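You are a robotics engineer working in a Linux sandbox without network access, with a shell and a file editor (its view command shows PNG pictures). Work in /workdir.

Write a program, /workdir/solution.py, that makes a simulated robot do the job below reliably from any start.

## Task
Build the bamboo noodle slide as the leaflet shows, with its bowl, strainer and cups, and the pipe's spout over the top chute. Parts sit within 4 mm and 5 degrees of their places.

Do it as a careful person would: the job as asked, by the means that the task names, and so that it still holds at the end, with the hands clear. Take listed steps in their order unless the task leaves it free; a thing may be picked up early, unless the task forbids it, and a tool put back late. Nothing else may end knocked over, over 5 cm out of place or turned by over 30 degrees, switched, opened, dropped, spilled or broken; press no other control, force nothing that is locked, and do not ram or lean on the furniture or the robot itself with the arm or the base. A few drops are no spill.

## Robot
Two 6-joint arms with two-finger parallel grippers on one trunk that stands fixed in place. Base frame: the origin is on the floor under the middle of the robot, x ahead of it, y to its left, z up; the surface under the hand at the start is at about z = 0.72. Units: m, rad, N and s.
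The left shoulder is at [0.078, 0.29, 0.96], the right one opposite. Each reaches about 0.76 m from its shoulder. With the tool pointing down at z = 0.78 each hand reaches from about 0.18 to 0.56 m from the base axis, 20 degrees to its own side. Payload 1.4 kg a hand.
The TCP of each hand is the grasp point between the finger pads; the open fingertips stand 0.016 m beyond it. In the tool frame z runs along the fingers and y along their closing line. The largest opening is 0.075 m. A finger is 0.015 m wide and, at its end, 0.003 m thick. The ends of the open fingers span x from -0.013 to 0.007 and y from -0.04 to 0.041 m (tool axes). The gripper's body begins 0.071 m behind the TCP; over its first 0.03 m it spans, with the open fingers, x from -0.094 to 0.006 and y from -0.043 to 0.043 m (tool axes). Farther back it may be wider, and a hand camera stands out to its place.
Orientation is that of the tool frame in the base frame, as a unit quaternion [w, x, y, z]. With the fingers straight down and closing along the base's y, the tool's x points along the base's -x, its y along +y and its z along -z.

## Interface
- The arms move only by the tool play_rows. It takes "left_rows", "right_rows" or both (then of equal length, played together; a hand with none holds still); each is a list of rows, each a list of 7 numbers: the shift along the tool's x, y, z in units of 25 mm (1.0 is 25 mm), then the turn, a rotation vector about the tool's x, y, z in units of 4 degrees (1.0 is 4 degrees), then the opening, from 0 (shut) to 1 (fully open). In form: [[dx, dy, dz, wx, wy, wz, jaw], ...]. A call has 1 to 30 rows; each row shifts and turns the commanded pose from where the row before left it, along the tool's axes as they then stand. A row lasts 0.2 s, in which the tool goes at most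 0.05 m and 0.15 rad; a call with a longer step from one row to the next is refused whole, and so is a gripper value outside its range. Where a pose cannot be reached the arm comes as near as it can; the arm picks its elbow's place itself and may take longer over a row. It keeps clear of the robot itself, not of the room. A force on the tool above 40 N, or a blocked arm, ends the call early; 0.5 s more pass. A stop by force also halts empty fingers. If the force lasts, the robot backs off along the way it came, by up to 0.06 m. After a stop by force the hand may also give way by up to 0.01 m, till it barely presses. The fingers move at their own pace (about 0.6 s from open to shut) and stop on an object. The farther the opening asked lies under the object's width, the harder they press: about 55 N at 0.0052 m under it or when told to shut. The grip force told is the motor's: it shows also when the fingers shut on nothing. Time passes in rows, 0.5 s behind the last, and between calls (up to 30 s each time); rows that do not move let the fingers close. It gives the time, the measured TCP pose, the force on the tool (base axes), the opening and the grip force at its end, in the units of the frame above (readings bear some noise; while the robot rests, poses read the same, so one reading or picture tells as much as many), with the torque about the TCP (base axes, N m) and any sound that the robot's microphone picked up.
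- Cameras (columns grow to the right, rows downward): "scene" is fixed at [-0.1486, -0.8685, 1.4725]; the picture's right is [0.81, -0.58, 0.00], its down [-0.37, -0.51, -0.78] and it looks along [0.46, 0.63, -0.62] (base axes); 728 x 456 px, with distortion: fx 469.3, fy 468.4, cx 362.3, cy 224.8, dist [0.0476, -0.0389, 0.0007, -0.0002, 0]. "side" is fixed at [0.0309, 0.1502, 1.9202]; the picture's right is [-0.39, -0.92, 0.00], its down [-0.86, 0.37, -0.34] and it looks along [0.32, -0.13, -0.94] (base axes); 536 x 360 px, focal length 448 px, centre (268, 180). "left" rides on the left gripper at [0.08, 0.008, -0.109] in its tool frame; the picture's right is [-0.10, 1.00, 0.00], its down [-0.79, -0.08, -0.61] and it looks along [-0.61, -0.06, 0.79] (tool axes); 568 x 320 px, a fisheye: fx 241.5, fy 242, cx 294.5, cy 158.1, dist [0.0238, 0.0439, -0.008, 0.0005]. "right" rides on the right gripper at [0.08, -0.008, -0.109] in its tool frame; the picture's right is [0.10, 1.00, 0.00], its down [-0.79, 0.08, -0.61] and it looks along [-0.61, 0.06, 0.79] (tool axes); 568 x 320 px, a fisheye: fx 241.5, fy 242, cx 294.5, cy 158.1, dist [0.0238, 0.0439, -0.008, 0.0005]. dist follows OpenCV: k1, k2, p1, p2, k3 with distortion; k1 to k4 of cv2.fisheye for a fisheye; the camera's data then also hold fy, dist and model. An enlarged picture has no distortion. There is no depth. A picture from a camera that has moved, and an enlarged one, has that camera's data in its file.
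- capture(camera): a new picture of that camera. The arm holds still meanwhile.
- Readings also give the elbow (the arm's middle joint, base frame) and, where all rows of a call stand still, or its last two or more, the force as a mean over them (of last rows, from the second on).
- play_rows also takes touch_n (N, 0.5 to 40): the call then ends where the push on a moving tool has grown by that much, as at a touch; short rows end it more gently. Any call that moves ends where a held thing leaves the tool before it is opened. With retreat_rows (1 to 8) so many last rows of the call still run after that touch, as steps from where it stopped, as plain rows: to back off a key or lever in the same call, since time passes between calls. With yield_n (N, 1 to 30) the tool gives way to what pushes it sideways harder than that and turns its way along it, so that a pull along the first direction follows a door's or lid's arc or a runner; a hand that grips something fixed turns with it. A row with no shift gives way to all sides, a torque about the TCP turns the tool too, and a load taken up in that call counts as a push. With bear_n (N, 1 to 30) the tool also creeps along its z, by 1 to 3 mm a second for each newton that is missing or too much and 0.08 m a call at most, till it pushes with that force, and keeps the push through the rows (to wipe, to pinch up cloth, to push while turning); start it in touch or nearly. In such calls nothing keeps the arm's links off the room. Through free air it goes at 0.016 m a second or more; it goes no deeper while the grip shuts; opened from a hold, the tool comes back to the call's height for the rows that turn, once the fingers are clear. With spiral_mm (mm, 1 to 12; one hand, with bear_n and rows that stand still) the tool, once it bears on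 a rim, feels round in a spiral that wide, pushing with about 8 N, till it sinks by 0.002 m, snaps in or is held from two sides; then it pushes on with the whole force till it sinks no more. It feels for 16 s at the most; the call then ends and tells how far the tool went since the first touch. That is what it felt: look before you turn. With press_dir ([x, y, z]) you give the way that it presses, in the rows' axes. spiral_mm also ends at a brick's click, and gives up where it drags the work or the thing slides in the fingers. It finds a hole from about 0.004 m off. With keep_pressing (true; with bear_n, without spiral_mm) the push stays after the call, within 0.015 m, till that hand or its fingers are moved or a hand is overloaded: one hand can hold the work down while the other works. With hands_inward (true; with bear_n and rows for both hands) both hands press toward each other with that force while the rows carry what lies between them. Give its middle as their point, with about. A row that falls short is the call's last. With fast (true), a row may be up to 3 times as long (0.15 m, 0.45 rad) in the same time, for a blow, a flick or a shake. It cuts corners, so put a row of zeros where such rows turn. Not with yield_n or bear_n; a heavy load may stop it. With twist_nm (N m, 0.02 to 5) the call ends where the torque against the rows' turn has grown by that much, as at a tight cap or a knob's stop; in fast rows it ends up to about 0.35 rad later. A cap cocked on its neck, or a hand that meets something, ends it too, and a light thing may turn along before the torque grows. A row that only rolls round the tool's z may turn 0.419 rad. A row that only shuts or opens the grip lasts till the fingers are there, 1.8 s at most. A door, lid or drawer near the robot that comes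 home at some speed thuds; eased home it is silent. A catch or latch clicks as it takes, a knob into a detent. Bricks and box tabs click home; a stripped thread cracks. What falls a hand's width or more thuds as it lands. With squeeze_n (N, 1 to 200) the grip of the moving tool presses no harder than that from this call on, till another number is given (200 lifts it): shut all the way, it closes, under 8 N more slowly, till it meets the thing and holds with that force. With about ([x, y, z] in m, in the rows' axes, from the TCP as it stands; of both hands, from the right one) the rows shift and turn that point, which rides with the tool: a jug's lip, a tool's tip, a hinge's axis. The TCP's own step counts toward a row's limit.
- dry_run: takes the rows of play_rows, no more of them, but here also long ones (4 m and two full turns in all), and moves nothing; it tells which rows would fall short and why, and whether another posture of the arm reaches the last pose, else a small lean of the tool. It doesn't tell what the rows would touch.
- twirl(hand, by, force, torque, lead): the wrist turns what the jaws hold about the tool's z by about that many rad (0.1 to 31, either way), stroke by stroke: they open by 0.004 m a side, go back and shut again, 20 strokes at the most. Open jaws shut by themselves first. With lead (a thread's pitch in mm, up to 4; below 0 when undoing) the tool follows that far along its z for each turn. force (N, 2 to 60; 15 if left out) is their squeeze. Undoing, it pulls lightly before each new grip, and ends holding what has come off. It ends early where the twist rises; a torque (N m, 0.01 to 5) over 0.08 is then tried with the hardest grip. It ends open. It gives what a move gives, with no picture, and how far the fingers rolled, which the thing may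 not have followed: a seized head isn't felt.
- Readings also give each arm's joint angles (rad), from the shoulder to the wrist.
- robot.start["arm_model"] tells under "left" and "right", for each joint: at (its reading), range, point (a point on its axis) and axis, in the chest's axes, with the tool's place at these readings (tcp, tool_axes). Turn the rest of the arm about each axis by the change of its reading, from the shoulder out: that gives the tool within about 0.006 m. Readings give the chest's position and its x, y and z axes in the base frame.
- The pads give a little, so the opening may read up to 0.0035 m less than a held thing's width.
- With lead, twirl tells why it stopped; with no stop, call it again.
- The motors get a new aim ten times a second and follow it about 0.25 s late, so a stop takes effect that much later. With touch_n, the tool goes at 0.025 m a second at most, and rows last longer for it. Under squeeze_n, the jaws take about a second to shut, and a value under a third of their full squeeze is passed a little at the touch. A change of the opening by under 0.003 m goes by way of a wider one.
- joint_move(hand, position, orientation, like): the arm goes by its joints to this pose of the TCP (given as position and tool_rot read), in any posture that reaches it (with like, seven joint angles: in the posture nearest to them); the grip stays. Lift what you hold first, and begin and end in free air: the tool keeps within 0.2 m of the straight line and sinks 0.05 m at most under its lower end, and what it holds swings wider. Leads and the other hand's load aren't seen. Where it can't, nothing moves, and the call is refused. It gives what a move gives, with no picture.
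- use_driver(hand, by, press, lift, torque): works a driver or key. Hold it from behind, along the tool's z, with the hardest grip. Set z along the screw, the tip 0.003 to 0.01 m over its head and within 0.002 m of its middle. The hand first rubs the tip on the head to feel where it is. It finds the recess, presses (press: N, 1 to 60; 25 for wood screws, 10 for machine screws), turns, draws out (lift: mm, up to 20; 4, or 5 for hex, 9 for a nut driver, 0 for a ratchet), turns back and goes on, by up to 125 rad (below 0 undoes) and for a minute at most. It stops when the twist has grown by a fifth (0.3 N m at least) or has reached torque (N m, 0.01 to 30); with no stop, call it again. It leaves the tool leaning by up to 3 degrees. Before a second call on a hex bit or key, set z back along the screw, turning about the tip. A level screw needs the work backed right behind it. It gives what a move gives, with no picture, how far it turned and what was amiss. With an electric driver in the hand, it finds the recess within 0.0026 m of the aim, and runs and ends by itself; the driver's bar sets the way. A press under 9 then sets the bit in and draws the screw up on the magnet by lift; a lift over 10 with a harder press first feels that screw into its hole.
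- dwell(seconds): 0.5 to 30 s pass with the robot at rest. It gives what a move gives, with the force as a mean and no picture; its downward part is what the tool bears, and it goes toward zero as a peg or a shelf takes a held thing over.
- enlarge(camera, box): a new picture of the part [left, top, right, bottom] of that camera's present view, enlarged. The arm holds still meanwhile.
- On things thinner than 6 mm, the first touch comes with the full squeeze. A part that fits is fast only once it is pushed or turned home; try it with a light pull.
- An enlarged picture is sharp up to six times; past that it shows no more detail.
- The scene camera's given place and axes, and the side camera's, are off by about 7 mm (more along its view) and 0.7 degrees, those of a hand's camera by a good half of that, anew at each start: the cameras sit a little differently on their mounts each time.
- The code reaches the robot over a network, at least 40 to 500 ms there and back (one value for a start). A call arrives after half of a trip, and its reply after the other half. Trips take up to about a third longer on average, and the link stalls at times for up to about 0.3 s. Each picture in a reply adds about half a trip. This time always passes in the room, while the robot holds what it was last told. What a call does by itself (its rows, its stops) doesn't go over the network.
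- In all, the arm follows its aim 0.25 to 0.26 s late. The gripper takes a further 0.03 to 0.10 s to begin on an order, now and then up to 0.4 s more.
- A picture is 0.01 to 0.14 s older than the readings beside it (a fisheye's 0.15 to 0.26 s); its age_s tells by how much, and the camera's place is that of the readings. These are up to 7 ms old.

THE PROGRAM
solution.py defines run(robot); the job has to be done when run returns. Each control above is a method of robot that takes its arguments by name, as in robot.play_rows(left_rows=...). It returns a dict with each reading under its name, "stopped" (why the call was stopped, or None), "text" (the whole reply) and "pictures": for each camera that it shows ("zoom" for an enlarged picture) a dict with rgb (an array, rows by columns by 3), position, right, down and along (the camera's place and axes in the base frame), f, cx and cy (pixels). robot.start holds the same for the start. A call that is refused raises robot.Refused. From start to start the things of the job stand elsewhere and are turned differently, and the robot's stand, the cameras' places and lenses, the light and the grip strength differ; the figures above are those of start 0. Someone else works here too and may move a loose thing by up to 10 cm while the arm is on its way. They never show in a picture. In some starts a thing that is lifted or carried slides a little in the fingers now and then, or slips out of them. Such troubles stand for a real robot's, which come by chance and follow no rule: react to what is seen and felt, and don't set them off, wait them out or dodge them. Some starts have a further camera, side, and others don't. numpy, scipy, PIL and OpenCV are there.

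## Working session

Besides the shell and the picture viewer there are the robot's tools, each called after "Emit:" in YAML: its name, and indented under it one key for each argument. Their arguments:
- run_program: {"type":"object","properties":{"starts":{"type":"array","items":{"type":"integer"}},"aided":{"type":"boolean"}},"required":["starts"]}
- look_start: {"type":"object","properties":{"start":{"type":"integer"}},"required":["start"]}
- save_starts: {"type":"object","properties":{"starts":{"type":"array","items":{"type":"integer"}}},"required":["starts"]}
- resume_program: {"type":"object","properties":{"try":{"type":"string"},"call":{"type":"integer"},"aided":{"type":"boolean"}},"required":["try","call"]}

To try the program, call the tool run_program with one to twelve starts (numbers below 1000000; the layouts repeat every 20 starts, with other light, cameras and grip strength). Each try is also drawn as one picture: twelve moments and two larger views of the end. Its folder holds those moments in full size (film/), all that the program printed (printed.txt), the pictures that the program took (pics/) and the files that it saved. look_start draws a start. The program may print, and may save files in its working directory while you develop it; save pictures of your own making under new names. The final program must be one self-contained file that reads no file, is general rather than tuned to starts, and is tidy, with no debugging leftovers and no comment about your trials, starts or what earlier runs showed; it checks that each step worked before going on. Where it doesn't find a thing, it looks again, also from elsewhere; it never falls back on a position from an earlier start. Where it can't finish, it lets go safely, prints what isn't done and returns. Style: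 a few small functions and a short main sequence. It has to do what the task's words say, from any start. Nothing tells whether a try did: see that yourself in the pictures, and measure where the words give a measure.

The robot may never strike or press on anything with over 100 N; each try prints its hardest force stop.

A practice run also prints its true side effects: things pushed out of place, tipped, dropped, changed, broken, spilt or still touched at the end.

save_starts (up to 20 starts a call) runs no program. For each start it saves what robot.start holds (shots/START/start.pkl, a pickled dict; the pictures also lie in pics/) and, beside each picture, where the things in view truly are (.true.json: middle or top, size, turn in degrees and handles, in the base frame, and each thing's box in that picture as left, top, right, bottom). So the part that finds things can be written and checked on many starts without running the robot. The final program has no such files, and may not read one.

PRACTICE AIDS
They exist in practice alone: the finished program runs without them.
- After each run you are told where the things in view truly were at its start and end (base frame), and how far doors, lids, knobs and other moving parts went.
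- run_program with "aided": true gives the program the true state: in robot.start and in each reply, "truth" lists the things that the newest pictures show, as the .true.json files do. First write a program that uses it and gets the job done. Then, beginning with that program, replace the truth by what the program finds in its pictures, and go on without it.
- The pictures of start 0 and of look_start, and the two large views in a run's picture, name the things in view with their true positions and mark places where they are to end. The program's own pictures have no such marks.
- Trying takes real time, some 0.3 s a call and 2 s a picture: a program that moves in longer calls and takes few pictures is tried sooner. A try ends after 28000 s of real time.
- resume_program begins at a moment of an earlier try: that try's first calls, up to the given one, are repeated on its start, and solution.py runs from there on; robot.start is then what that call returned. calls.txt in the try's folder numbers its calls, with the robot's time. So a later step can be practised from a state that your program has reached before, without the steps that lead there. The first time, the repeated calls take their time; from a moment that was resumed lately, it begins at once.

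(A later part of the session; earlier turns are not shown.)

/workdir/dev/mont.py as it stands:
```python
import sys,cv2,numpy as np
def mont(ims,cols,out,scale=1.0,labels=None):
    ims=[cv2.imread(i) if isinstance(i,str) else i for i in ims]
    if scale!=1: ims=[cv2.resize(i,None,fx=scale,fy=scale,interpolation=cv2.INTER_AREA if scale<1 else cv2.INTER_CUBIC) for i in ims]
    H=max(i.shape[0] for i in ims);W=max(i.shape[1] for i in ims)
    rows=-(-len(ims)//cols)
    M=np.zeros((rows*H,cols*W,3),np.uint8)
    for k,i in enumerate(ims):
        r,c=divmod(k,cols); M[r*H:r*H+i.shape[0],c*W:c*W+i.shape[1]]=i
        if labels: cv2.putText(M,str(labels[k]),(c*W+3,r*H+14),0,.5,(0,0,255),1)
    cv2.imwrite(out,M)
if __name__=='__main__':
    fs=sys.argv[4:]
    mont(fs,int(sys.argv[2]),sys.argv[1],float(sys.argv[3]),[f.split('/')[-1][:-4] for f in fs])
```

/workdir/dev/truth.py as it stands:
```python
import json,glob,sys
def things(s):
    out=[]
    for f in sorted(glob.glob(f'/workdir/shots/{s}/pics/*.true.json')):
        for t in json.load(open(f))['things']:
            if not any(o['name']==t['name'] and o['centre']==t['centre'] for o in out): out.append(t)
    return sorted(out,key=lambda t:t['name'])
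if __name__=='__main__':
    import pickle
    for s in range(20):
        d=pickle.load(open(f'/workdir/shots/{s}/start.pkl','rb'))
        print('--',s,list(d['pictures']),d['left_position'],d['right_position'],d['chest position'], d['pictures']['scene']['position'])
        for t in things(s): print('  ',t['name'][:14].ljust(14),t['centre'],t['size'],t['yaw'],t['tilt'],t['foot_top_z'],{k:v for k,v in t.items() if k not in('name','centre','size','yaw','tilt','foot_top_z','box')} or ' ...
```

```bash
cd /workdir; cat src/p7_bench.py src/p8_route.py src/p9_find.py src/pa_survey.py
```

```text
# ---------------------------------------------------------------- looking

class Bench:
    """The robot, its cameras and the things before it."""

    def __init__(self, robot):
        self.robot, self.belief, self.things, self.base = robot, Belief(), [], None
        self.arms = {hand: Arm(robot, self.belief, hand) for hand in SIDE}
        self.cameras, self.table, self.dice = {}, None, np.random.default_rng(0)
        self.fixed = [name for name in robot.start["pictures"] if name not in SIDE]
        for name, picture in robot.start["pictures"].items():
            arm = self.arms.get(name)
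            pose = arm.pose @ inv(arm.told) @ camera_frame(picture) if arm else camera_frame(picture)
            self.cameras[name] = Thing(self.belief, name, pose, spread_of(3, 3, 0.4, 0.4) if arm else spread_of(9, 9, 0.6, 0.6), arm)

    def add(self, kind, pose, spread):
        self.things.append(Thing(self.belief, kind, pose, spread))
        return self.things[-1]

    def known(self, kind=None):
        return [thing for thing in self.things if not thing.lost and kind in (None, thing.kind)]

    def view(self, name, picture=None):
        """A camera's picture with the robot as it stands now; without a picture, just its field of view."""
        limbs = [solid for arm in self.arms.values() for solid in (Solid(arm.mesh, arm.pose), *arm.limbs())]
        return View(picture or self.robot.start["pictures"][name], self.cameras[name].pose, limbs)

    def picture(self, name, points=None):
        """A new view, enlarged round some points if these are given."""
        if points is not None:
            field = self.view(name)
            pixels = np.clip(field.project(points), 0, field.size)
            middle, half = (pixels.max(0) + pixels.min(0)) / 2, np.maximum(np.ptp(pixels, axis=0) / 2, field.size / 14)
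            box = np.clip([middle - half, middle + half], 0, field.size)
            with contextlib.suppress(self.robot.Refused):
                return self.view(name, self.robot.enlarge(camera=name, box=box.ravel().tolist())["pictures"]["zoom"])
        return self.view(name, self.robot.capture(camera=name)["pictures"][name])

    def learn(self, name, view, things):
        """Fits things (or a hand) in a view and learns from those found. Gives the share of edges found for each in sight."""
        solids = [*things, *(thing for thing in self.known() if thing not in things)]
        sketch, camera, shares = Sketch(view, solids), self.cameras[name], {}
        for index, thing in enumerate(things):
            points, normals, steps = sketch.edges(index)
            if len(points) >= 25:
                T, J = self.belief.between(camera, thing, points.mean(0))
                outline = Outline(view, T, J @ self.belief.P @ J.T, points - points.mean(0), normals, steps)
                shares[thing], _, H, h = outline.fit()
                if shares[thing] > FOUND:
                    self.belief.absorb(J, H, h)
        view.pose = camera.pose
        return shares


FOUND = 0.35


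# ---------------------------------------------------------------- keeping clear

PARKED = np.array([0.0, -0.3, 1.65, 1.3, 1.35, -0.5])
ABOVE_ALL = TABLE + 0.26


def balls_of(arm, q, opening, load=None):
    """Centres and radii of balls that fill an arm at these true joint angles, with its load (points in the tool's frame)."""
    frames, base = links(arm.hand, q), arm.base()
    groups = [*LIMB_BALLS, (5, hand_balls(round(opening * 1000)))]
    if load is not None:
        groups.append((5, np.c_[load, np.full(len(load), 0.002)]))
    centres = [apply(base @ frames[link], balls[:, :3]) for link, balls in groups]
    return np.concatenate(centres, -2), np.concatenate([balls[:, 3] for _, balls in groups])


def cloud_of(solids, spacing=0.004):
    return np.concatenate([np.full((1, 3), 9.0), *(apply(solid.pose, solid.mesh.cloud(spacing)) for solid in solids)])


class Room:
    """All that an arm has to keep clear of, when the other arm is parked."""

    def __init__(self, bench, without=(), floor=TABLE):
        self.bench, self.floor = bench, floor
        self.things = cKDTree(cloud_of(thing for thing in bench.known() if thing not in without and not isinstance(thing.carrier, Arm)))
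        self.others = {hand: cKDTree(balls_of(other, PARKED, FULL_GAP)[0])
                       for hand, other in zip(bench.arms, reversed(bench.arms.values()))}
        self.wall = bench.base.pose[1, 3] + 0.64 if bench.base else 0.5

    def free(self, points):
        """The distance to the nearest thing, to the robot's slab and to the wall, up to 8 cm."""
        slab = norm(np.maximum(np.maximum(SLAB[0] - points, points - SLAB[1]), 0), axis=-1) - 0.006
        near = self.things.query(points, distance_upper_bound=0.08)[0]
        return np.minimum(np.minimum(near, 0.08), np.minimum(slab, self.wall - points[..., 1]))

    def gaps(self, arm, centres, radii):
        """The room round each ball of an arm."""
        other = self.others[arm.hand].query(centres, distance_upper_bound=0.15)[0] - 0.06
        height = centres[..., 2] - np.where(norm(centres - arm.shoulder[:3, 3], axis=-1) > 0.25, self.floor, TABLE)
        return np.minimum(np.minimum(self.free(centres), other), height) - radii

    def clearance(self, arm, q, opening, load=None):
        return self.gaps(arm, *balls_of(arm, q, opening, load)).min(-1)

    def comfort(self, arm, q, opening):
        """The least share that any part of the arm has of the room it should have: the more, the farther from the fingertips."""
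        centres, radii = balls_of(arm, q, opening)
        tool = (arm.base() @ forward(arm.hand, q))[..., None, :3, 3]
        return (self.gaps(arm, centres, radii) / np.minimum(0.004 + 0.12 * norm(centres - tool, axis=-1), 0.03)).min(-1)


def detours(bench, start, goal):
    """Ways from one set of joint angles to another: straight, over the top, then by chance."""
    back = np.array([0, -1.0, 0, 0, 0, 0])
    yield [goal]
    for a, b in sorted(itertools.product((0, 0.12, 0.3, 0.55), repeat=2), key=sum)[1:]:
        yield [start + a * back, goal + b * back, goal]
    for count in range(150):
        shares = bench.dice.uniform((0, 0.55), (0.45, 1))[:, None]
        corners = start + shares * (goal - start) + bench.dice.normal(0, 0.08 + count / 500, (2, 6))
        yield [*(corners + bench.dice.uniform(0, 0.5) * back), goal]


def travel(bench, arm, goal, floor=TABLE):
    """Takes an arm to some true joint angles by a way that keeps it and its load clear of everything."""
    room, start = Room(bench, floor=floor), arm.joints()
    load = apply(inv(arm.pose) @ arm.held.pose, arm.held.mesh.cloud(0.012)) if arm.held else None
    ends = room.clearance(arm, np.array([start, goal]), arm.gap, load)
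    least, best = min(0.04, *arm.slack(np.array([start, goal]))) - 0.001, (-np.inf, None)
    for corners in detours(bench, start, goal):
        if arm.slack(np.array(corners)).min() < least:
            continue
        path = np.concatenate([np.linspace(a, b, 12) for a, b in zip([start, *corners], corners)])
        lengths = row_lengths(arm.hand, path)
        marks = np.linspace(0, lengths.sum(), int(lengths.sum() / 0.3) + 2)
        need = np.minimum(np.minimum(ends[0] - 0.004 + 0.006 * marks, ends[1] - 0.004 + 0.006 * marks[::-1]), 0.03)
        best = max(best, ((room.clearance(arm, along(path, lengths, marks), arm.gap, load) - need).min(), corners),
                   key=lambda option: option[0])
        if best[0] >= 0:
            break
    if best[0] < -0.008:
        raise Setback(f"the {arm.hand} arm has no free way")
    arm.travel(best[1], 0.6 if arm.held else 0.8)


def park(bench, arm, floor=TABLE):
    if np.abs(arm.joints() - PARKED).max() > 0.15:
        travel(bench, arm, PARKED, floor)


# ---------------------------------------------------------------- finding things

KIT = ("chute", "chute", "chute", "strainer", "yellow", "yellow", "blue", "blue", "holder", "leaflet", "pipe", "bowl", "red", "red", "cup", "cup")
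TABLE_SPAN = (0.15, -0.82), (0.84, 0.68)
UPRIGHT = np.eye(4)
ROUGH = spread_of(4, 1, 0.4, 3)


def resting_ways(kind):
    """The ways a thing may rest on a level surface, the usual one first."""
    lying = [shift(-LENGTHS[kind] / 2000, 0, 0.012) @ turn(1, np.pi / 2)] if kind in LENGTHS else []
    if kind == "pipe":
        lying = [lying[0] @ turn(2, side * np.radians(83)) for side in (1, -1)]
    return [UPRIGHT, *lying]


@functools.cache
def template(kind, way, bearing, elevation):
    """Points on and beside a thing's edges, and their tones against the table's, from one direction."""
    solid = Solid(MESHES[kind], resting_ways(kind)[way])
    middle = apply(solid.pose, solid.mesh.centre).mean(0)
    pose = shift(*middle) @ turn(2, bearing) @ turn(1, -np.pi / 2 - elevation) @ shift(z=-0.7)
    half = int(norm(apply(solid.pose, solid.mesh.centre) - middle, axis=1).max() / 0.0012) + 16
    view = View({"rgb": np.zeros((2 * half, 2 * half, 3)), "f": 560, "cx": half, "cy": half}, pose)
    sketch, dice = Sketch(view, [solid]), np.random.default_rng(0)
    points = apply(solid.pose, dice.choice(sketch.edges(0)[0], 160)) + dice.normal(0, 0.004, (160, 2)) @ pose[:3, :2].T
    return points, sample(tones(blurred(sketch.colour[sketch.faces], 2)), view.project(points)) - tones(GREY)


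def table_grid(step, span=TABLE_SPAN):
    (x0, y0), (x1, y1) = span
    cells = np.mgrid[x0:x1:step, y0:y1:step].reshape(2, -1).T
    return np.c_[cells, np.full(len(cells), TABLE)]


class Scan:
    """A view made ready for searching: its tones against the table's, where neither the robot nor a known thing is."""

    def __init__(self, view, known=(), on_decks=False):
        self.view, sketch = view, Sketch(view, known)
        hidden = (sketch.faces >= 0) & ~(sketch.flat[sketch.faces] & on_decks)
        hidden = cv2.dilate(hidden.astype(np.uint8), np.ones((3, 3)))
        cells = table_grid(0.02, ((0.28, -0.6), (0.7, 0.5)))
        pixels = view.project(cells)
        shown = view.shows(pixels) & (sample(hidden, pixels) == 0)
        shown = shown if shown.sum() > 10 else np.ones(len(cells), bool)
        distance = np.percentile(norm(cells[shown] - view.pose[:3, 3], axis=1), 25)
        image = tones(blurred(view.picture["rgb"], max(0.6, 0.002 * view.focal[0] / distance)))
        table = sample(image, pixels[shown])
        image -= np.median(table[table[:, 2] >= np.median(table[:, 2])], 0)
        usable = view.shows(np.stack(np.indices(hidden.shape)[::-1], -1)) & (hidden == 0)
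        self.image = np.dstack([image, usable]).astype(np.float32)

    def match(self, kind, way, poses, count):
        """How much of the thing would show at each pose, and how alike the picture is there (at most 1)."""
        eye = apply(inv(poses), self.view.pose[None, :3, 3])[:, 0]
        bins = np.round([np.arctan2(eye[:, 1], eye[:, 0]) * 8 / np.pi % 16, np.arcsin(unit(eye)[:, 2]) * 12 / np.pi])
        if kind in ROUND and way == 0:
            poses, bins[0] = poses @ turn(2, np.arctan2(eye[:, 1], eye[:, 0])), 0
        keys, frames = (bins[0] % 16 * 8 + np.clip(bins[1], 1, 6)).astype(int), inv(self.view.pose) @ poses
        near = self.view.shows(self.view.pixels(frames[:, :3, 3]), -20)
        shown, alike = np.zeros((2, len(poses)))
        for key in np.unique(keys[near]):
            points, expected = (a[:count] for a in template(kind, way, key // 8 * np.pi / 8, key % 8 * np.pi / 12))
            batch = np.flatnonzero(near & (keys == key))
            for k in np.array_split(batch, len(batch) // 20000 + 1):
                found = sample(self.image, self.view.pixels(apply(frames[k], points).astype(np.float32)))
                weight, a, b = found[..., 3:], expected + 0 * found[..., :3], found[..., :3]
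                for tone in a, b:
                    tone -= (tone * weight).sum(1, keepdims=True) / (weight.sum(1, keepdims=True) + 1e-6) * [0.4, 0.4, 0.9]
                shown[k] = weight.mean((1, 2))
                alike[k] = 2 * (weight * a * b).sum((1, 2)) / ((weight * (a * a + b * b)).sum((1, 2)) + 1e-6)
        return shown ** 3, alike


def resemblance(scans, kind, way, poses, count=160):
    shown, alike = np.stack([scan.match(kind, way, poses, count) for scan in scans], 1)
    return (shown * alike).sum(0) / (shown.sum(0) + 0.3)


def grounded(bench, poses):
    """Sets frames down on the table, or on the base or the holder where one is under them."""
    poses = poses.copy()
    poses[:, 2, 3] = TABLE
    for thing in bench.known():
        if thing.kind in DECKS:
            length, width, height = np.divide(DECKS[thing.kind], 1000)
            on = (np.abs(apply(inv(thing.pose), poses[:, :3, 3])[:, :2]) < (length / 2, width / 2)).all(1)
            poses[on, 2, 3] += height
    return poses


def table_top(scans):
    """The area in which the views show mostly the table's plain tone."""
    cells = table_grid(0.02)
    found = np.array([sample(scan.image, scan.view.project(cells)) for scan in scans])
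    seen, plain = found[..., 3].sum(0), (found[..., 3] * (norm(found[..., :2], axis=-1) < 0.13)).sum(0)
    area = ((seen > 0.9) & (plain > 0.7 * seen)).reshape(len(np.unique(cells[:, 0])), -1)
    return Delaunay(cells[binary_dilation(binary_opening(area, np.ones((3, 3)))).ravel(), :2])


def candidates(bench, scans, kind, way=0, span=TABLE_SPAN):
    """The likeliest places of a thing that rests in this way, as (resemblance, pose)."""
    slim = way == 0 and kind in (*ROUND, "pipe")
    step = 0.006 if slim else 0.014 if kind in ("base", "leaflet") else 0.009
    cells = table_grid(step, span)
    poses = grounded(bench, shift(*(cells[bench.table.find_simplex(cells[:, :2]) >= 0] if bench.table else cells).T))
    if slim and kind in LENGTHS and not bench.known("holder"):
        poses = np.r_[poses, shift(z=DECKS["holder"][2] / 1000) @ poses]
    if kind == "leaflet":
        poses = (poses[poses[:, 0, 3] > bench.base.pose[0, 3] + 0.1, None] @ turn(2, np.radians(np.arange(-115, -64, 5)))).reshape(-1, 4, 4)
    elif not slim:
        middles = poses[:, :3, 3] + [0, 0, 0.04 if kind == "chute" else 0.012]
        found = np.array([sample(scan.image, scan.view.project(middles)) for scan in scans])
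        coloured = (found[..., 3] * (norm(found[..., :2], axis=-1) > 0.1)).sum(0) > 0.55 * found[..., 3].sum(0)
        poses = (poses[coloured, None] @ turn(2, np.arange(40) * np.pi / 20)).reshape(-1, 4, 4)
    for count, keep in (max(16, 600000 // (len(poses) + 5000)), len(poses) // 25 + 200), (120, 300):
        poses = poses[np.argsort(-resemblance(scans, kind, way, poses, count))[:keep]]
    results = []
    while len(poses) and len(results) < 5:
        results.append(polished(bench, scans, kind, way, poses[0], step))
        turned = 0 if slim else norm(poses[:, :3, 0] - poses[0, :3, 0], axis=1)
        poses = poses[norm(poses[:, :3, 3] - poses[0, :3, 3], axis=1) + 0.02 * turned > 0.03]
    return sorted(results, key=lambda result: -result[0])


def polished(bench, scans, kind, way, pose, step):
    """The best resemblance and pose near a rough one."""
    for size in 0.6, 0.35, 0.2:
        poses = pose @ frame(np.r_[[np.zeros(6)], bench.dice.normal(0, size, (60, 6)) * [step, step, 0, 0, 0, 0.12]])
        scores = resemblance(scans, kind, way, poses)
        pose = poses[scores.argmax()]
    return scores.max(), pose @ resting_ways(kind)[way]


def evidence(views, solid, others):
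    """The share of a solid's edges that the views show where it is thought to be; NaN if it is in none of them."""
    found, seen, spread = 0, 0, np.diag(spread_of(3, 3, 1, 3) ** 2)
    for view in views:
        if view.shows(view.project(apply(solid.pose, solid.mesh.cloud(0.03)))).any():
            points, normals, steps = Sketch(view, [solid, *others]).edges(0)
            if len(points) >= 14:
                T = inv(view.pose) @ solid.pose @ shift(*points.mean(0))
                found += len(points) * Outline(view, T, spread, points - points.mean(0), normals, steps).fit()[0]
                seen += len(points)
    return found / seen if seen else np.nan


def with_spout_found(bench, views, pose):
    """The pipe's frame, turned to where its spout shows best."""
    poses = pose @ turn(2, np.arange(30) * np.pi / 15)
    views = [*views, *(bench.picture(name, apply(poses, MESHES["spout"].centre).reshape(-1, 3)) for name in bench.fixed)]
    return poses[np.nan_to_num([evidence(views, Solid(MESHES["spout"], pose), bench.known()) for pose in poses]).argmax()]


def seek(bench, views, thing):
    """Looks for a lost thing: first standing on the table, then lying, then on the base or the holder."""
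    for on_decks in False, True:
        scans = [Scan(view, bench.known(), on_decks) for view in views]
        for way in range(len(resting_ways(thing.kind))):
            for score, pose in candidates(bench, scans, thing.kind, way):
                if score > 0.33 and evidence(views, Solid(thing.mesh, pose), bench.known()) > (0.28 if thing.kind == "leaflet" else FOUND):
                    thing.put(with_spout_found(bench, views, pose) if (thing.kind, way) == ("pipe", 0) else pose, ROUGH)
                    thing.lost = False
                    return


# ---------------------------------------------------------------- taking stock

def viewpoint(bench, arm, points, worth, floor, taken=()):
    """Joint angles from which the hand's camera shows the most of some points, unlike those already taken."""
    q = bench.dice.uniform((-0.9, -0.5, 0.7, -0.1, 0.9, -1.9), (1.3, 1.1, 2.2, 0.9, 2.25, 1.9), (2500, 6))
    q[:, 3] = np.pi - q[:, 1:4].sum(1)
    q = q[arm.slack(q) > 0.08]
    field = bench.view(arm.hand)
    field.blockers = [Solid(arm.mesh, arm.pose), arm.limbs()[-1]]
    sketch, cameras = Sketch(field, []), arm.base() @ forward(arm.hand, q) @ inv(arm.pose) @ field.pose
    seen = apply(inv(cameras), points)
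    pixels = field.pixels(seen)
    shown = (field.shows(pixels, 20) & (sketch.face_at(pixels) < 0)) * np.minimum(0.3 / norm(seen, axis=-1), 1)
    score = shown @ worth / worth.sum()
    for other in taken:
        score *= np.minimum(norm((q - other) * [1.5, 1.5, 1.5, 1, 1, 0.5], axis=1), 1.2)
    order = np.argsort(-score)[:400]
    order = order[Room(bench, floor=floor).clearance(arm, q[order], arm.gap) > 0.03]
    if not len(order):
        raise Setback(f"the {arm.hand} arm has no free place to look from")
    return q[order[0]], shown[order[0]]


def find_base(bench):
    """Finds the base in the picture of any one camera, and then fits all cameras to it."""
    views = {name: bench.picture(name) for name in sorted(bench.cameras, key=lambda name: name in SIDE)}
    for hand, arm in bench.arms.items():
        bench.learn(hand, views[hand], [arm])
    for name, view in views.items():
        for _, pose in candidates(bench, [Scan(view)], "base", span=((0.28, -0.4), (0.75, 0.3))):
            base = Thing(bench.belief, "base", pose, spread_of(25, 0, 0, 4))
            if bench.learn(name, view, [base]).get(base, 0) > FOUND:
                bench.base, bench.things = base, [base]
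                for other in views:
                    bench.learn(other, views[other], [base])
                return list(views.values())
    raise Setback("the base is not in sight")


def survey(bench):
    """Shows the table to each hand's camera from a few places, which also tells the arms' errors."""
    for arm in bench.arms.values():
        arm.travel([arm.joints() - [0, 0.25, 0, 0, 0, 0], PARKED])
    views = find_base(bench)
    cells = table_grid(0.05, ((0.2, -0.7), (0.72, 0.56)))
    points = np.r_[cells, apply(bench.base.pose, bench.base.mesh.cloud(0.06))]
    worth = np.r_[np.ones(len(cells)), np.full(len(points) - len(cells), 0.8)]
    for hand, arm in bench.arms.items():
        taken = [PARKED]
        for _ in range(4):
            q, shown = viewpoint(bench, arm, points, worth, ABOVE_ALL, taken)
            travel(bench, arm, q, ABOVE_ALL)
            views.append(bench.picture(hand))
            bench.learn(hand, views[-1], [bench.base])
            taken.append(q)
            worth[:len(cells)] *= 1 - 0.9 * shown[:len(cells)]
        park(bench, arm, ABOVE_ALL)
    return views


def take_stock(bench):
    views = survey(bench)
    bench.table = table_top([Scan(view) for view in views])
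    for kind in KIT:
        bench.things.append(Thing(bench.belief, kind))
        seek(bench, views, bench.things[-1])
    bench.safe = Delaunay([thing.pose[:2, 3] for thing in bench.known()])
```

```bash
cd /workdir; cat src/pb_plan.py src/pc_hand.py; cat dev/m_full.py dev/rec.py dev/build.sh dev/fake.py dev/t16.py dev/t17.py
```

```text
# ---------------------------------------------------------------- choosing a hand and a grasp

WIDTHS = {"cup": 0.052, "bowl": 0.005, "strainer": 0.010, "chute": 0.046, **dict.fromkeys(LENGTHS, 0.024)}
OPENINGS = {kind: max(width + 0.015, 0.024) for kind, width in WIDTHS.items()}
BACK_OFF, LIFT = 0.065, 0.045
SPINS = turn(2, np.arange(24) * np.pi / 12)
Move = collections.namedtuple("Move", "cost arm thing grasp goal")


def pinches(points, depths, tilts, rolls=(0,), yaws=(0, 180)):
    """Tool frames that have a point (mm) that deep between the pads; with no tilt or roll, from above and closing along y."""
    return [(shift(*np.divide(point, 1000)) @ turn(0, np.radians(roll)) @ turn(2, np.radians(yaw)) @ turn(0, np.pi)
             @ turn(1, np.radians(tilt)) @ shift(0.002 - depth / 5000, 0, -depth / 1000),
             (tilt / 110) ** 2 + max(depth - 4, 0) / 12)
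            for point, depth, tilt, roll, yaw in itertools.product(points, depths, tilts, rolls, yaws)]


def grasp_ideas(kind):
    """Tool frames in a part's frame, each with a cost for how awkward it is."""
    tilts = (-60, -45, -30, -15, 0, 15, 30)
    if kind == "cup":
        return pinches([(0, 0, 47)], [-3], tilts, yaws=[0])
    if kind == "bowl":
        return pinches([(0, 45.3, 35)], [3], tilts, [-18])
    if kind == "strainer":
        return pinches([(0, 44.8, 30)], [8, 10.5], tilts, [-4])
    if kind == "chute":
        return [(T, cost + (roll / 24) ** 2 + ((x + 20) / 70) ** 2) for x in (-100, -60, -20, 20, 60) for roll in (-30, -15, 0, 15, 30)
                for T, cost in pinches([(x, 0, 46.5 - 0.0875 * x)], [1 - abs(roll) / 7], tilts, [roll])]
    heights = [LENGTHS[kind] - down for down in (7, 22, 50, 85) if LENGTHS[kind] - down > 35]
    return pinches([(0, 0, z) for z in heights], [2, 10] if kind != "pipe" else [2], (-90, -75, *tilts, 45),
                   yaws=range(0, 360, 20) if kind == "pipe" else [0])


@functools.cache
def grasps_of(kind):
    """Those ideas in which the open hand is clear of the part itself."""
    frames, costs = map(np.array, zip(*grasp_ideas(kind)))
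    balls = np.concatenate([hand_balls(round(OPENINGS[kind] * 1000)), *(balls for link, balls in LIMB_BALLS if link == 5)])
    gaps = cKDTree(MESHES[kind].cloud(0.002)).query(apply(frames, balls[:, :3]))[0] - balls[:, 3]
    clear = (gaps > 0.003 + 0.04 * norm(balls[:, :3], axis=1)).all(1)
    return frames[clear], costs[clear]


def rate(room, arm, kind, poses, grasps):
    """For each pose of a part and each grasp: the cost of coming in, holding and lifting, and the tool's frame."""
    tools = poses[:, None, None] @ (SPINS if kind in ROUND else SPINS[:1])[:, None] @ grasps
    q = arm.solve(np.array([tools, tools @ shift(z=-0.4 * BACK_OFF), tools @ shift(z=-BACK_OFF), shift(z=LIFT) @ tools]))
    slack, costs = arm.slack(q).min(0), np.full(tools.shape[:3], np.inf)
    reached = slack > 0.03
    comfort = np.minimum(room.comfort(arm, q[:, reached], OPENINGS[kind]).min(0), room.comfort(arm, q[0, reached], WIDTHS[kind]))
    costs[reached] = np.where(comfort > 0.25, np.clip(comfort, 0.25, 2) ** -2 + (0.12 / np.minimum(slack[reached], 0.4)) ** 2, np.inf)
    return costs.min(1), np.take_along_axis(tools, costs.argmin(1)[:, None, :, None, None], 1)[:, 0]


def free_spots(bench, room, kind):
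    """Upright poses on open parts of the table."""
    cells = table_grid(0.04)
    inside = np.all([bench.safe.find_simplex(cells[:, :2] + (dx, 0)) >= 0 for dx in (-0.015, 0.015)], 0)
    poses = (shift(*cells[inside].T)[:, None] @ SPINS[::24 if kind in ROUND else 2]).reshape(-1, 4, 4)
    poses = poses[room.free(apply(poses, MESHES[kind].cloud(0.02))).min(1) > 0.035]
    return bench.dice.permutation(poses)[:40 if kind in ROUND else 400]


def best_move(bench, thing, goal):
    """The easiest way to take a thing to its goal; where no hand can do that well, to a spot from which one can."""
    room, (grasps, costs) = Room(bench, [thing]), grasps_of(thing.kind)
    ends = {arm: rate(room, arm, thing.kind, np.array([thing.pose, goal]), grasps) for arm in bench.arms.values()}
    moves = [Move((rated.sum(0) + costs)[k], arm, thing, inv(thing.pose) @ tools[0, k], None)
             for arm, (rated, tools) in ends.items() for k in [(rated.sum(0) + costs).argmin()]]
    if min(move.cost for move in moves) > 6:
        spots, legs = free_spots(bench, room, thing.kind), ([], [])
        for (arm, (rated, tools)), end in itertools.product(ends.items(), (0, 1)):
            few = np.argsort((rated[end] + costs) * bench.dice.uniform(1, 1.5, len(costs)))[:12]
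            totals = rate(room, arm, thing.kind, spots, grasps[few])[0] + (rated[end] + costs)[few]
            legs[end].append((totals.min(1), arm, tools[0, few[totals.argmin(1)]]))
        onward = np.min([totals for totals, _, _ in legs[1]], 0)
        moves += [Move(totals[k] + onward[k] + 2, arm, thing, inv(thing.pose) @ tools[k], spots[k])
                  for totals, arm, tools in legs[0] if len(spots) for k in [(totals + onward).argmin()]]
    return min(moves, key=lambda move: move.cost)


# ---------------------------------------------------------------- picking and placing

# How far a part sinks into its seat from where it may first touch it.
DEPTHS = {"cup": 0.005, "bowl": 0.005, "strainer": 0.008, "chute": 0.0115, **dict.fromkeys(LENGTHS, 0.016)}
# How much farther the hand is sent, to press it home; the strainer is let go just above the bowl's rim.
PRESSES = {"cup": 0.001, "bowl": 0.001, "strainer": -0.002, "chute": 0.003, **dict.fromkeys(LENGTHS, 0.003)}
IN_HAND = np.r_[0.002, 0.0015, 0.002, np.radians([2, 3, 2])]
NUDGE = spread_of(1, 0, 0, 0.25)


class Seat:
    """Where a part belongs: at an offset from the base or from another part, or on the pegs of two posts."""

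    def __init__(self, bench, kind, offset=UPRIGHT, on=()):
        self.bench, self.kind, self.offset, self.on, self.thing = bench, kind, offset, on, None

    @property
    def supports(self):
        return [self.bench.base, *(seat.thing for seat in self.on)]

    @property
    def pose(self):
        if len(self.on) < 2:
            return self.supports[-1].pose @ self.offset
        a, b = (apply(post.pose, [0, 0, LENGTHS[post.kind] / 1000]) for post in self.supports[1:])
        return shift(*(a + b) / 2) @ turn(2, np.arctan2(*(b - a)[1::-1])) @ shift(-np.mean(CHUTE_FEET) / 1000)


def leaflet_steps(bench):
    """The seats, in the leaflet's order."""
    seats = [Seat(bench, kind, spot(xy, 19)) for kind in ("cup", "bowl") for xy in RINGS[kind]]
    seats.append(Seat(bench, "strainer", shift(z=STRAINER_SEAT), seats[-1:]))
    for kind in "red", "yellow", "blue":
        posts = [Seat(bench, kind, spot(xy, 19)) for xy in SOCKETS[kind]]
        seats += [*posts, Seat(bench, "chute", on=posts)]
    return [*seats, Seat(bench, "pipe", spot(SOCKETS["pipe"][0], 19))]


def look(bench, arm, things, enlarged=False):
    """Learns from the hand's camera and, if asked, from enlarged pictures of the others. Gives each thing's best share."""
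    best = bench.learn(arm.hand, bench.picture(arm.hand), things)
    points = np.concatenate([apply(things[-1].pose @ shift(dx, dy, dz), things[-1].mesh.cloud(0.02))
                             for dx, dy, dz in itertools.product((-0.04, 0.04), (-0.04, 0.04), (-0.04, 0.01))])
    for name in bench.cameras if enlarged else ():
        field = bench.view(name)
        if name != arm.hand and len(Sketch(field, [things[-1], *(t for t in bench.known() if t is not things[-1])]).edges(0)[0]) > 12:
            for thing, share in bench.learn(name, bench.picture(name, points), things).items():
                best[thing] = max(share, best.get(thing, 0))
    return best


def pick(bench, arm, thing, grasp):
    arm.grip(OPENINGS[thing.kind])
    travel(bench, arm, arm.solve(thing.pose @ grasp @ shift(z=-BACK_OFF)))
    for distance in 0.03, 0:
        if look(bench, arm, [thing]).get(thing, 0) < FOUND:
            thing.lost = True
            raise Setback(f"the {thing.kind} is not where it was")
        arm.settle(thing.pose @ grasp @ shift(z=-distance), np.zeros(3), 0.001)
    arm.grip(0)
    if abs(arm.gap - WIDTHS[thing.kind]) > 0.006:
        raise Setback(f"the {thing.kind} was not caught")
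    thing.put(thing.pose, IN_HAND, arm)
    arm.held = thing
    arm.glide(shift(z=0.02) @ arm.pose, 0.004)
    arm.glide(shift(z=LIFT - 0.02) @ arm.pose, 0.01)
    if look(bench, arm, [thing]).get(thing, 0) < FOUND:
        raise Setback(f"the {thing.kind} is not in the hand")


def misfit(thing, goal):
    """A thing's shift and turn from a goal; a round thing's turn about its own axis does not count."""
    off = inv(goal) @ thing.pose
    return unframe(off @ turn(2, -yaw_of(off)) if thing.kind in ROUND else off)


def place(bench, arm, seat):
    thing, depth = arm.held, DEPTHS[arm.held.kind] if seat.supports else 0
    costs, tools = rate(Room(bench), arm, thing.kind, (shift(z=0.006) @ seat.pose)[None], (inv(thing.pose) @ arm.pose)[None])
    if np.isinf(costs[0, 0]):
        raise Setback(f"the {thing.kind} sits badly in the hand")

    def tool_at(height):
        grasp = inv(thing.pose) @ arm.pose
        spin = turn(2, yaw_of(inv(seat.pose) @ tools[0, 0] @ inv(grasp)) if thing.kind in ROUND else 0)
        return shift(z=height) @ seat.pose @ spin @ grasp

    def foot():
        return (inv(arm.pose) @ thing.pose)[:3, 3]

    travel(bench, arm, arm.solve(tool_at(LIFT)))
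    bench.base.loosen(NUDGE)
    thing.loosen(IN_HAND)
    look(bench, arm, [*seat.supports, thing])
    for _ in range(3):
        arm.settle(tool_at(depth + 0.007), foot())
        look(bench, arm, [*seat.supports, thing], enlarged=True)
        note("hover", thing, misfit(thing, seat.pose))
        if norm(misfit(thing, seat.pose)[:2]) < 0.002:
            break
    arm.settle(tool_at(depth + 0.004), foot())
    note("settled", thing, misfit(thing, seat.pose), arm.force)
    arm.glide(tool_at(max(depth - 0.005, 0.002)), 0.002, free=False)
    note("entered", thing, misfit(thing, seat.pose), arm.force)
    arm.glide(tool_at(-PRESSES[thing.kind] if seat.supports else -0.001), 0.003, free=False)
    note("down", thing, misfit(thing, seat.pose), arm.force)
    thing.loosen(IN_HAND / 2)
    look(bench, arm, [*seat.supports, thing], enlarged=True)
    note("seen down", thing, misfit(thing, seat.pose))
    arm.grip(OPENINGS[thing.kind])
    off = misfit(thing, seat.pose)
    thing.put(seat.pose @ turn(2, yaw_of(inv(seat.pose) @ thing.pose)), spread_of(1.5, 1.5, 1, 1.5), bench.base if seat.supports else None)
    arm.held = None
    arm.glide(arm.pose @ shift(z=-0.025), 0.005)
    arm.glide(arm.pose @ shift(z=0.025 - BACK_OFF), 0.012)
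    look(bench, arm, [*seat.supports, thing], enlarged=True)
    note("released", thing, misfit(thing, seat.pose))


class Spot:
    """A place on the table where a part is set down to be taken anew."""

    def __init__(self, pose):
        self.pose, self.supports = pose, []


def fill(bench, seats, seat):
    while seat.thing is None:
        taken = [other.thing for other in seats]
        move = min((best_move(bench, thing, shift(z=max(-2 * PRESSES[seat.kind], 0)) @ seat.pose) for thing in bench.known(seat.kind) if thing not in taken), key=lambda move: move.cost)
        note("move", move.thing, move.arm.hand, move.cost, unframe(move.grasp), move.goal is None)
        if np.isinf(move.cost):
            raise Setback(f"no hand can take the {seat.kind} to its place")
        for arm in bench.arms.values():
            if arm is not move.arm:
                park(bench, arm)
        pick(bench, move.arm, move.thing, move.grasp)
        place(bench, move.arm, seat if move.goal is None else Spot(move.goal))
        if move.goal is None:
            seat.thing = move.thing


def main(robot):
    bench = Bench(robot)
    take_stock(bench)
    seats = leaflet_steps(bench)
    for seat in seats:
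        fill(bench, seats, seat)
    for arm in bench.arms.values():
        park(bench, arm)


import pickle, time, traceback
class Recorder:
    def __init__(self, robot): self.robot, self.start, self.Refused, self.log = robot, robot.start, robot.Refused, [('start', {}, robot.start)]
    def __getattr__(self, name):
        def call(**k):
            try: r = getattr(self.robot, name)(**k)
            except self.Refused as e: self.log.append((name, k, str(e))); raise
            self.log.append((name, k, r)); return r
        return call
NOTES, REC = [], []
def _show(a):
    if isinstance(a, Thing): return a.kind
    if isinstance(a, np.ndarray) and a.shape == (6,): return '[%.1f %.1f %.1f | %.1f %.1f %.1f]' % (*(a[:3] * 1e3), *np.degrees(a[3:]))
    if isinstance(a, np.ndarray): return str(a.round(3 if abs(a).max() < 1 else 1))
    return '%.3g' % a if isinstance(a, (float, np.floating)) else str(a)
def note(*a):
    log = REC[0].log if REC else []
    NOTES.append('%d %.0fs ' % (len(log) - 1, next((r['time'] for _, _, r in log[::-1] if isinstance(r, dict) and 'time' in r), 0)) + ' '.join(map(_show, a)))
_learn = Bench.learn
def _traced(self, name, view, things):
    shares = _learn(self, name, view, things)
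    note('   see', name, *('%s %.2f' % (getattr(t, 'kind', 'hand'), v) for t, v in shares.items()))
    return shares
Bench.learn = _traced
def run(robot):
    rec = Recorder(robot); REC[:] = [rec]; NOTES.clear()
    try: main(rec)
    except Exception: note(traceback.format_exc()); print(traceback.format_exc()[-400:])
    finally: pickle.dump(rec.log, open('log.pkl', 'wb')); open('notes.txt', 'w').write('\n'.join(NOTES) + '\n')
#!/bin/bash
cd /workdir; export LC_ALL=C; cat src/p?_*.py "$@" > solution.py; python -c "import solution" && wc -l solution.py
"""kinematic stand-in for the robot, for offline logic tests"""
from t9 import *
class Fake:
    class Refused(Exception): pass
    def __init__(s,n,seed=0):
        s.rng=g=np.random.default_rng(n+seed); s.start=st=Dummy(n).start; s.time=0; s.calls=0; s.pics=0; s.events=[]
        s.parts=[[k,T] for k,T in true_poses(things(n))]; B=[T for k,T in s.parts if k=='base'][0]
        s.parts.append(['leaflet',shift(B[0,3]+.17+g.uniform(0,.04),B[1,3]+g.uniform(-.05,.1),TABLE)@turn(2,-np.pi/2)])
        s.A={}
        for h in SIDE:
            T=np.eye(4); T[:3,3]=st[h+'_position']; T[:3,:3]=Rotation.from_quat(np.roll(st[h+'_tool_rot'],-1)).as_matrix(); q=inverse(h,T); S=shift(.06,.3*SIDE[h],.96)
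            s.A[h]=dict(cmd=T,q=q,c=q.copy(),off=g.normal(0,1,6)*[.008,.015,.015,.035,.025,.025],base=S@frame(g.normal(0,1,6)*spread_of(7,4,.4,.4))@inv(S),mount=inv(T)@camera_frame(st['pictures'][h])@frame(g.normal(0,1,6)*spread_of(2,2,.3,.3)),
                dead=FRICTION*g.uniform(.7,1.3,6),gap=.075,held=None,play=np.zeros(6))
        s.fixed={c:camera_frame(p)@frame(g.normal(0,1,6)*spread_of(5,5,.4,.4)) for c,p in st['pictures'].items() if c not in SIDE}
        s.start=dict(st,pictures={c:s.capture(c)['pictures'][c] for c in st['pictures']})
    def frames(s,h):
        a=s.A[h]; return a['base']@np.array(links(h,a['q']+a['off']+a['play']-TRAIL*(a['c']-a['q'])))
    def reply(s):
        r=dict(stopped=None,time=s.time,text='')
        for h,a in s.A.items():
            T=forward(h,a['q']); r.update({h+'_position':T[:3,3].round(4),h+'_tool_rot':np.roll(Rotation.from_matrix(T[:3,:3]).as_quat(),1).round(3),h+'_joint angles':np.insert(a['q'],2,0).round(3),h+'_finger_gap':a['gap'],h+'_contact_force':[0,0,0],h+'_grip_force':0})
        return r
    def jaws(s,h,gap):
        a=s.A[h]; T=s.frames(h)[5]
        if a['held'] is not None:
            if gap<=a['gap']: return
            p=a['held'][0]; a['held']=None; s.events.append(('release',p[0],h,p[1][:3,3].round(4),round(float(np.degrees(np.arccos(min(p[1][2,2],1)))),1)))
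            if p[1][2,2]>.99: p[1]=shift(*p[1][:3,3])@turn(2,yaw_of(p[1]))
        elif gap<a['gap']:
            for p in s.parts:
                P=apply(inv(T)@p[1],MESHES[p[0]].cloud(.002)); P=P[(abs(P[:,1])<a['gap']/2+.001)&(P[:,2]<.016)&(P[:,2]>-.012)&(P[:,0]<.006)&(P[:,0]>-.015)]
                if len(P) and np.ptp(P[:,1])>gap:
                    a['gap']=float(np.ptp(P[:,1])); mid=(P[:,1].max()+P[:,1].min())/2
                    a['held']=(p,shift(0,-mid,0)@inv(T)@p[1]); s.events.append(('grasp',p[0],h,round(mid*1e3,1),round(a['gap']*1e3,1))); return
        a['gap']=gap
    def play_rows(s,left_rows=None,right_rows=None,**k):
        h,rows=('left',left_rows) if left_rows is not None else ('right',right_rows); a=s.A[h]; s.calls+=1; s.time+=.7+.2*len(rows); assert len(rows)<=30; worst=(9,)
        for r in np.array(rows):
            d=r[:6]*ROW_UNITS; assert norm(d[:3])<=.05 and norm(d[3:])<=.15
            a['cmd']=a['cmd']@frame(d); a['c']=inverse(h,a['cmd']); assert (a['c']>JOINT_LOW).all() and (a['c']<JOINT_HIGH).all(),a['c']
            q=np.clip(a['q'],a['c']-a['dead'],a['c']+a['dead']); m=np.exp(-abs(q-a['q']).max()/.2); a['play']=m*a['play']+np.sqrt(1-m*m)*s.rng.normal(0,.6,6)*PLAY; a['q']=q
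            s.jaws(h,r[6]*.075); F=s.frames(h)
            if a['held'] is not None: a['held'][0][1]=F[5]@a['held'][1]
            G=[*LIMB_BALLS,(5,hand_balls(round(a['gap']*1e3)))]; C=np.concatenate([apply(F[l],b[:,:3]) for l,b in G]); R=np.concatenate([b[:,3] for l,b in G])
            for p in s.parts:
                if a['held'] is None or p is not a['held'][0]:
                    near=C[norm(C-p[1][:3,3],axis=1)<.4]
                    if len(near): worst=min(worst,((TREES[p[0]].query(apply(inv(p[1]),C),distance_upper_bound=.05)[0]-R).min(),p[0]))
            worst=min(worst,((C[:,2]-R).min()-TABLE,'table'))
        if worst[0]<0.0005: s.events.append(('TOUCH',h,worst[1],round(worst[0]*1e3,1)))
        return s.reply()
    def joint_move(s,hand,position,orientation,like):
        T=shift(*position); T[:3,:3]=Rotation.from_quat(np.roll(orientation,-1)).as_matrix(); s.A[hand]['cmd']=T; return s.reply()
    def render(s,c,p):
        s.pics+=1; s.time+=.2; pose=s.fixed[c] if c in s.fixed else s.frames(c)[5]@s.A[c]['mount']; bl=[]
        for h in SIDE: F=s.frames(h); bl+=[Solid(hand_mesh(round(s.A[h]['gap']*2000)/2),F[5])]+[Solid(m,F[l]) for l,m in LIMB_MESHES]
        big=dict(p,rgb=np.zeros((p['rgb'].shape[0]*2,p['rgb'].shape[1]*2,3),'u1'),f=p['f']*2,fy=p.get('fy',p['f'])*2,cx=p['cx']*2+.5,cy=p['cy']*2+.5)
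        sk=Sketch(View(big,pose,bl),[Solid(MESHES[k],T) for k,T in s.parts]); im=cv2.resize(sk.colour.astype('f4')[sk.faces],None,fx=.5,fy=.5,interpolation=cv2.INTER_AREA)
        return dict(p,rgb=np.clip(im*[.8,.9,1]+s.rng.normal(0,2,im.shape),0,255).astype('u1'))
    def capture(s,camera): return dict(pictures={camera:s.render(camera,s.start['pictures'][camera])})
    def enlarge(s,camera,box):
        p=s.start['pictures'][camera]; b=np.array(box).reshape(2,2); u=(b-[p['cx'],p['cy']])/p['f']; size=np.array(p['rgb'].shape[1::-1])
        if camera in SIDE:
            size=np.array([568,568]); m=u.mean(0); r=norm(m); k=np.tan(min(r,1.1))/max(r,1e-6); u=m*k+(u-m)*k*k
        f=(size/np.ptp(u,axis=0)).min(); c=size/2-u.mean(0)*f
        return dict(pictures=dict(zoom=s.render(camera,dict({k:p[k] for k in('position','right','down','along')},rgb=np.zeros((size[1],size[0],3)),f=f,cx=c[0],cy=c[1]))))
TREES={k:cKDTree(m.cloud(.002)) for k,m in MESHES.items()}
from fake import *
def note(*a): pass
import builtins
def setup(n):
    r=Fake(n); b=Bench(r)
    for k,T in r.parts: b.add(k,T,np.zeros(6))
    b.base=b.known('base')[0]; b.safe=Delaunay([t.pose[:2,3] for t in b.known()]); return b
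if __name__=='__main__':
  print({k:len(grasps_of(k)[0]) for k in WIDTHS})
  for n in map(int,sys.argv[1:]):
    b=setup(n); seats=leaflet_steps(b); out=[]; t=time.time()
    for s in seats:
        for _ in range(3):
            m=min((best_move(b,th,s.pose) for th in b.known(s.kind) if th not in [o.thing for o in seats]),key=lambda m:m.cost)
            G=m.grasp; out.append('%s:%s%.1f%s'%(s.kind[:3],m.arm.hand[0],m.cost,'' if m.goal is None else '>'))
            if m.goal is None or np.isinf(m.cost): break
            m.thing.put(m.goal,np.zeros(6))
        m.thing.put(s.pose,np.zeros(6)); s.thing=m.thing
    print(n,'%.0fs'%(time.time()-t),*out,flush=True)
from fake import *
for f in ('m_full.py','rec.py'):
    if os.path.exists(f): exec(compile(open(f).read(),f,'exec'),sys.modules['sv'].__dict__)
import sv
for n in map(int,sys.argv[1:]):
    os.makedirs(f'/tmp/f{n}',exist_ok=True); os.chdir(f'/tmp/f{n}')
    r=Fake(n); t=time.time(); sv.run(r); os.remove('log.pkl'); B=inv(dict(r.parts)['base'])
    print(n,'sim %.0f calls %d pics %d wall %.0f'%(r.time,r.calls,r.pics,time.time()-t),[e for e in r.events if e[0]=='TOUCH'],flush=True)
```

```bash
cd /workdir; sed -n 1,200p runs/010_start1/notes.txt | tail -62 | cut -c1-150; cat dev/sv.py dev/t9.py dev/rp.py | head -90
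```

```text
16 35s    see left base 0.70
19 43s    see right base 0.63
21 48s    see right base 0.69
23 56s    see right base 0.79
25 63s    see right base 0.69
28 68s move cup left 1.43 [2.3 1.3 44.0 | 173.9 46.6 0.0] True
31 128s    see left cup 0.57
36 135s    see left cup 0.59
44 146s    see left cup 0.51
46 150s    see left base 0.71 cup 0.55
51 156s    see left base 0.67 cup 0.53
51 156s hover cup [2.4 1.3 14.4 | 0.1 -0.1 -0.0]
56 161s    see left base 0.63 cup 0.52
56 161s hover cup [-1.2 0.2 12.6 | -0.1 0.3 0.0]
58 164s settled cup [0.2 -0.1 9.3 | -0.0 -0.1 -0.0] [ 1.5 -2.4 -2. ]
59 166s entered cup [-0.9 1.6 3.4 | 0.0 -0.0 -0.0] [-0.3  0.4  1.2]
60 168s down cup [0.1 2.1 2.5 | 0.2 -0.1 -0.0] [0.2 0.4 3.7]
61 168s    see left base 0.60 cup 0.51
62 168s    see scene base 0.69 cup 0.56
62 168s seen down cup [1.0 -0.3 -0.2 | -0.1 0.1 -0.0]
66 174s    see left base 0.70 cup 0.83
67 174s    see scene base 0.66 cup 0.68
68 174s    see right base 0.51 cup 0.70
68 174s released cup [0.4 -0.8 -0.4 | -0.1 0.2 0.0]
68 174s move cup left 1.62 [-0.1 -0.3 43.0 | 115.4 88.5 -47.8] True
71 180s    see left cup 0.51
75 185s    see left cup 0.43
81 195s    see left cup 0.51
83 200s    see left base 0.52 cup 0.67
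87 206s    see left base 0.48 cup 0.64
88 206s    see scene base 0.71 cup 0.47
88 206s hover cup [0.2 -1.8 12.6 | -0.2 -0.2 0.0]
92 211s settled cup [-2.2 -1.2 7.6 | -0.3 0.2 0.0] [-2.2  1.1 -0.4]
93 213s entered cup [0.6 -0.7 1.8 | -0.2 -0.1 0.0] [-0.6  1.1  2. ]
94 214s down cup [0.5 0.7 0.0 | 0.0 -0.2 -0.0] [0.7 0.6 2.5]
95 214s    see left base 0.43 cup 0.64
96 214s    see scene base 0.69 cup 0.63
97 214s    see right base 0.67 cup 0.49
97 214s seen down cup [0.1 -0.2 0.3 | -0.3 -0.0 -0.0]
101 220s    see left base 0.46 cup 0.61
102 220s    see scene base 0.70 cup 0.72
103 220s    see right base 0.68 cup 0.70
104 220s    see side base 0.72 cup 0.76
104 220s released cup [-0.0 -0.5 -0.3 | 0.2 -0.3 -0.0]
104 220s move bowl right 1.43 [-31.7 33.7 37.9 | 150.7 62.4 9.9] True
108 234s    see right bowl 0.69
111 238s    see right bowl 0.67
119 250s    see right bowl 0.27
119 250s Traceback (most recent call last):
  File "solution.py", line 1383, in run
    try: main(rec)
         ~~~~^^^^^
  File "solution.py", line 1352, in main
    fill(bench, seats, seat)
    ~~~~^^^^^^^^^^^^^^^^^^^^
  File "solution.py", line 1341, in fill
    pick(bench, move.arm, move.thing, move.grasp)
    ~~~~^^^^^^^^^^^^^^^^^^^^^^^^^^^^^^^^^^^^^^^^^
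  File "solution.py", line 1272, in pick
    raise Setback(f"the {thing.kind} is not in the hand")
<run_path>.Setback: the bowl is not in the hand

import json,pickle,glob,sys,os,time
sys.path.insert(0,'/workdir/dev')
for _f in sorted(glob.glob('/workdir/src/p?_*.py')): exec(compile(open(_f).read(),_f,'exec'))
from mont import mont
from truth import things
np.set_printoptions(precision=4,suppress=True,linewidth=190)
from sv import *
KEY={'noodle':'base','short':'red','medium':'yellow','tall':'blue','bamboo water':'pipe','white':'cup','blue':'bowl','woven':'strainer','bamboo chute':'chute','cane':'holder'}
def true_poses(ts):
    out=[]
    for t in ts:
        m=[v for k,v in KEY.items() if t['name'].startswith(k)]
        if not m: continue
        m=m[0]; T=shift(*t['centre'][:2],t['foot_top_z'][0])@turn(2,np.radians(t['yaw']))
        if m=='pipe': T=T@shift(-.0225)
        if t['tilt']>60: T=shift(*t['centre'])@turn(2,np.radians(t['yaw']))@turn(0,np.pi/2)@shift(z=-.028)
        out.append((m,T))
    return out
class Dummy:
    Refused=KeyError
    def __init__(s,n): s.start=pickle.load(open(f'/workdir/shots/{n}/start.pkl','rb'))
def synth(view,solids):
    sk=Sketch(view,solids); return np.clip(sk.colour[sk.faces],0,255).astype('u1')[:,:,::-1].copy()
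def overlay(view,solids,k=1,which=None):
    im=cv2.resize(view.picture['rgb'][:,:,::-1],None,fx=k,fy=k,interpolation=cv2.INTER_CUBIC); sk=Sketch(view,solids)
    for i in range(len(solids)):
        p,n,s=sk.edges(i,3000)
        for u in view.project(apply(solids[i].pose,p)): cv2.circle(im,tuple(np.round((u+.5)*k-.5).astype(int)),int(k>=2),(255,0,255),-1)
    return im
if __name__=='__main__':
    b=Bench(Dummy(3))
    for m,T in true_poses(things(3)): b.add(m,T,np.zeros(6))
    def Q(q1,q2,q3,tilt,q5,q6): return np.array([q1,q2,q3,np.pi-tilt-q2-q3,np.pi/2+q5,q6])
    ims=[]
    for q in[Q(0,-.25,1.55,.5,.25,-.6),Q(-.2,.35,1.0,.35,-.2,1.3),Q(.15,.45,.85,.45,-.1,-1.7),Q(.75,.1,1.25,.4,-.45,.3),Q(.5,-.1,1.35,.5,.3,.9)]:
        for h in('right','left'):
            a=b.arms[h]; a.reading=q.copy(); a.command=q.copy()
        for h in('right','left'):
            a=b.arms[h]; P=np.concatenate([apply(s.pose,s.mesh.quads).reshape(-1,3) for s in a.limbs()[2:]+[a]])
            print(h,q.round(2),a.pose[:3,3].round(2),'low %.3f ymax %.2f'%(P[:,2].min(),abs(P[:,1]).max()),'slack %.2f'%a.slack(q))
            v=b.view(h); v.blockers=v.blockers[:9] if h=='left' else v.blockers[9:]; ims.append(synth(v,b.things))
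    mont(ims,4,'/workdir/v/m.png',.8)
from t9 import *
class Replay:
    class Refused(Exception): pass
    def __init__(s,d): s.log=pickle.load(open(d+'/log.pkl','rb')); s.start=s.log[0][2]; s.i=0
    def __getattr__(s,name):
        if name.startswith('__'): raise AttributeError
        def call(**k):
            s.i+=1
            if s.i>=len(s.log): raise EOFError
            n,kk,r=s.log[s.i]; assert n==name,(s.i,n,name)
            if isinstance(r,str): raise s.Refused(r)
            return r
        return call
def surveyed(d):
    r=Replay(d); b=Bench(r); vs=survey(b)
    for y in range(3): vs.append(b.picture('scene',table_grid(.1)))
    return b,vs
```

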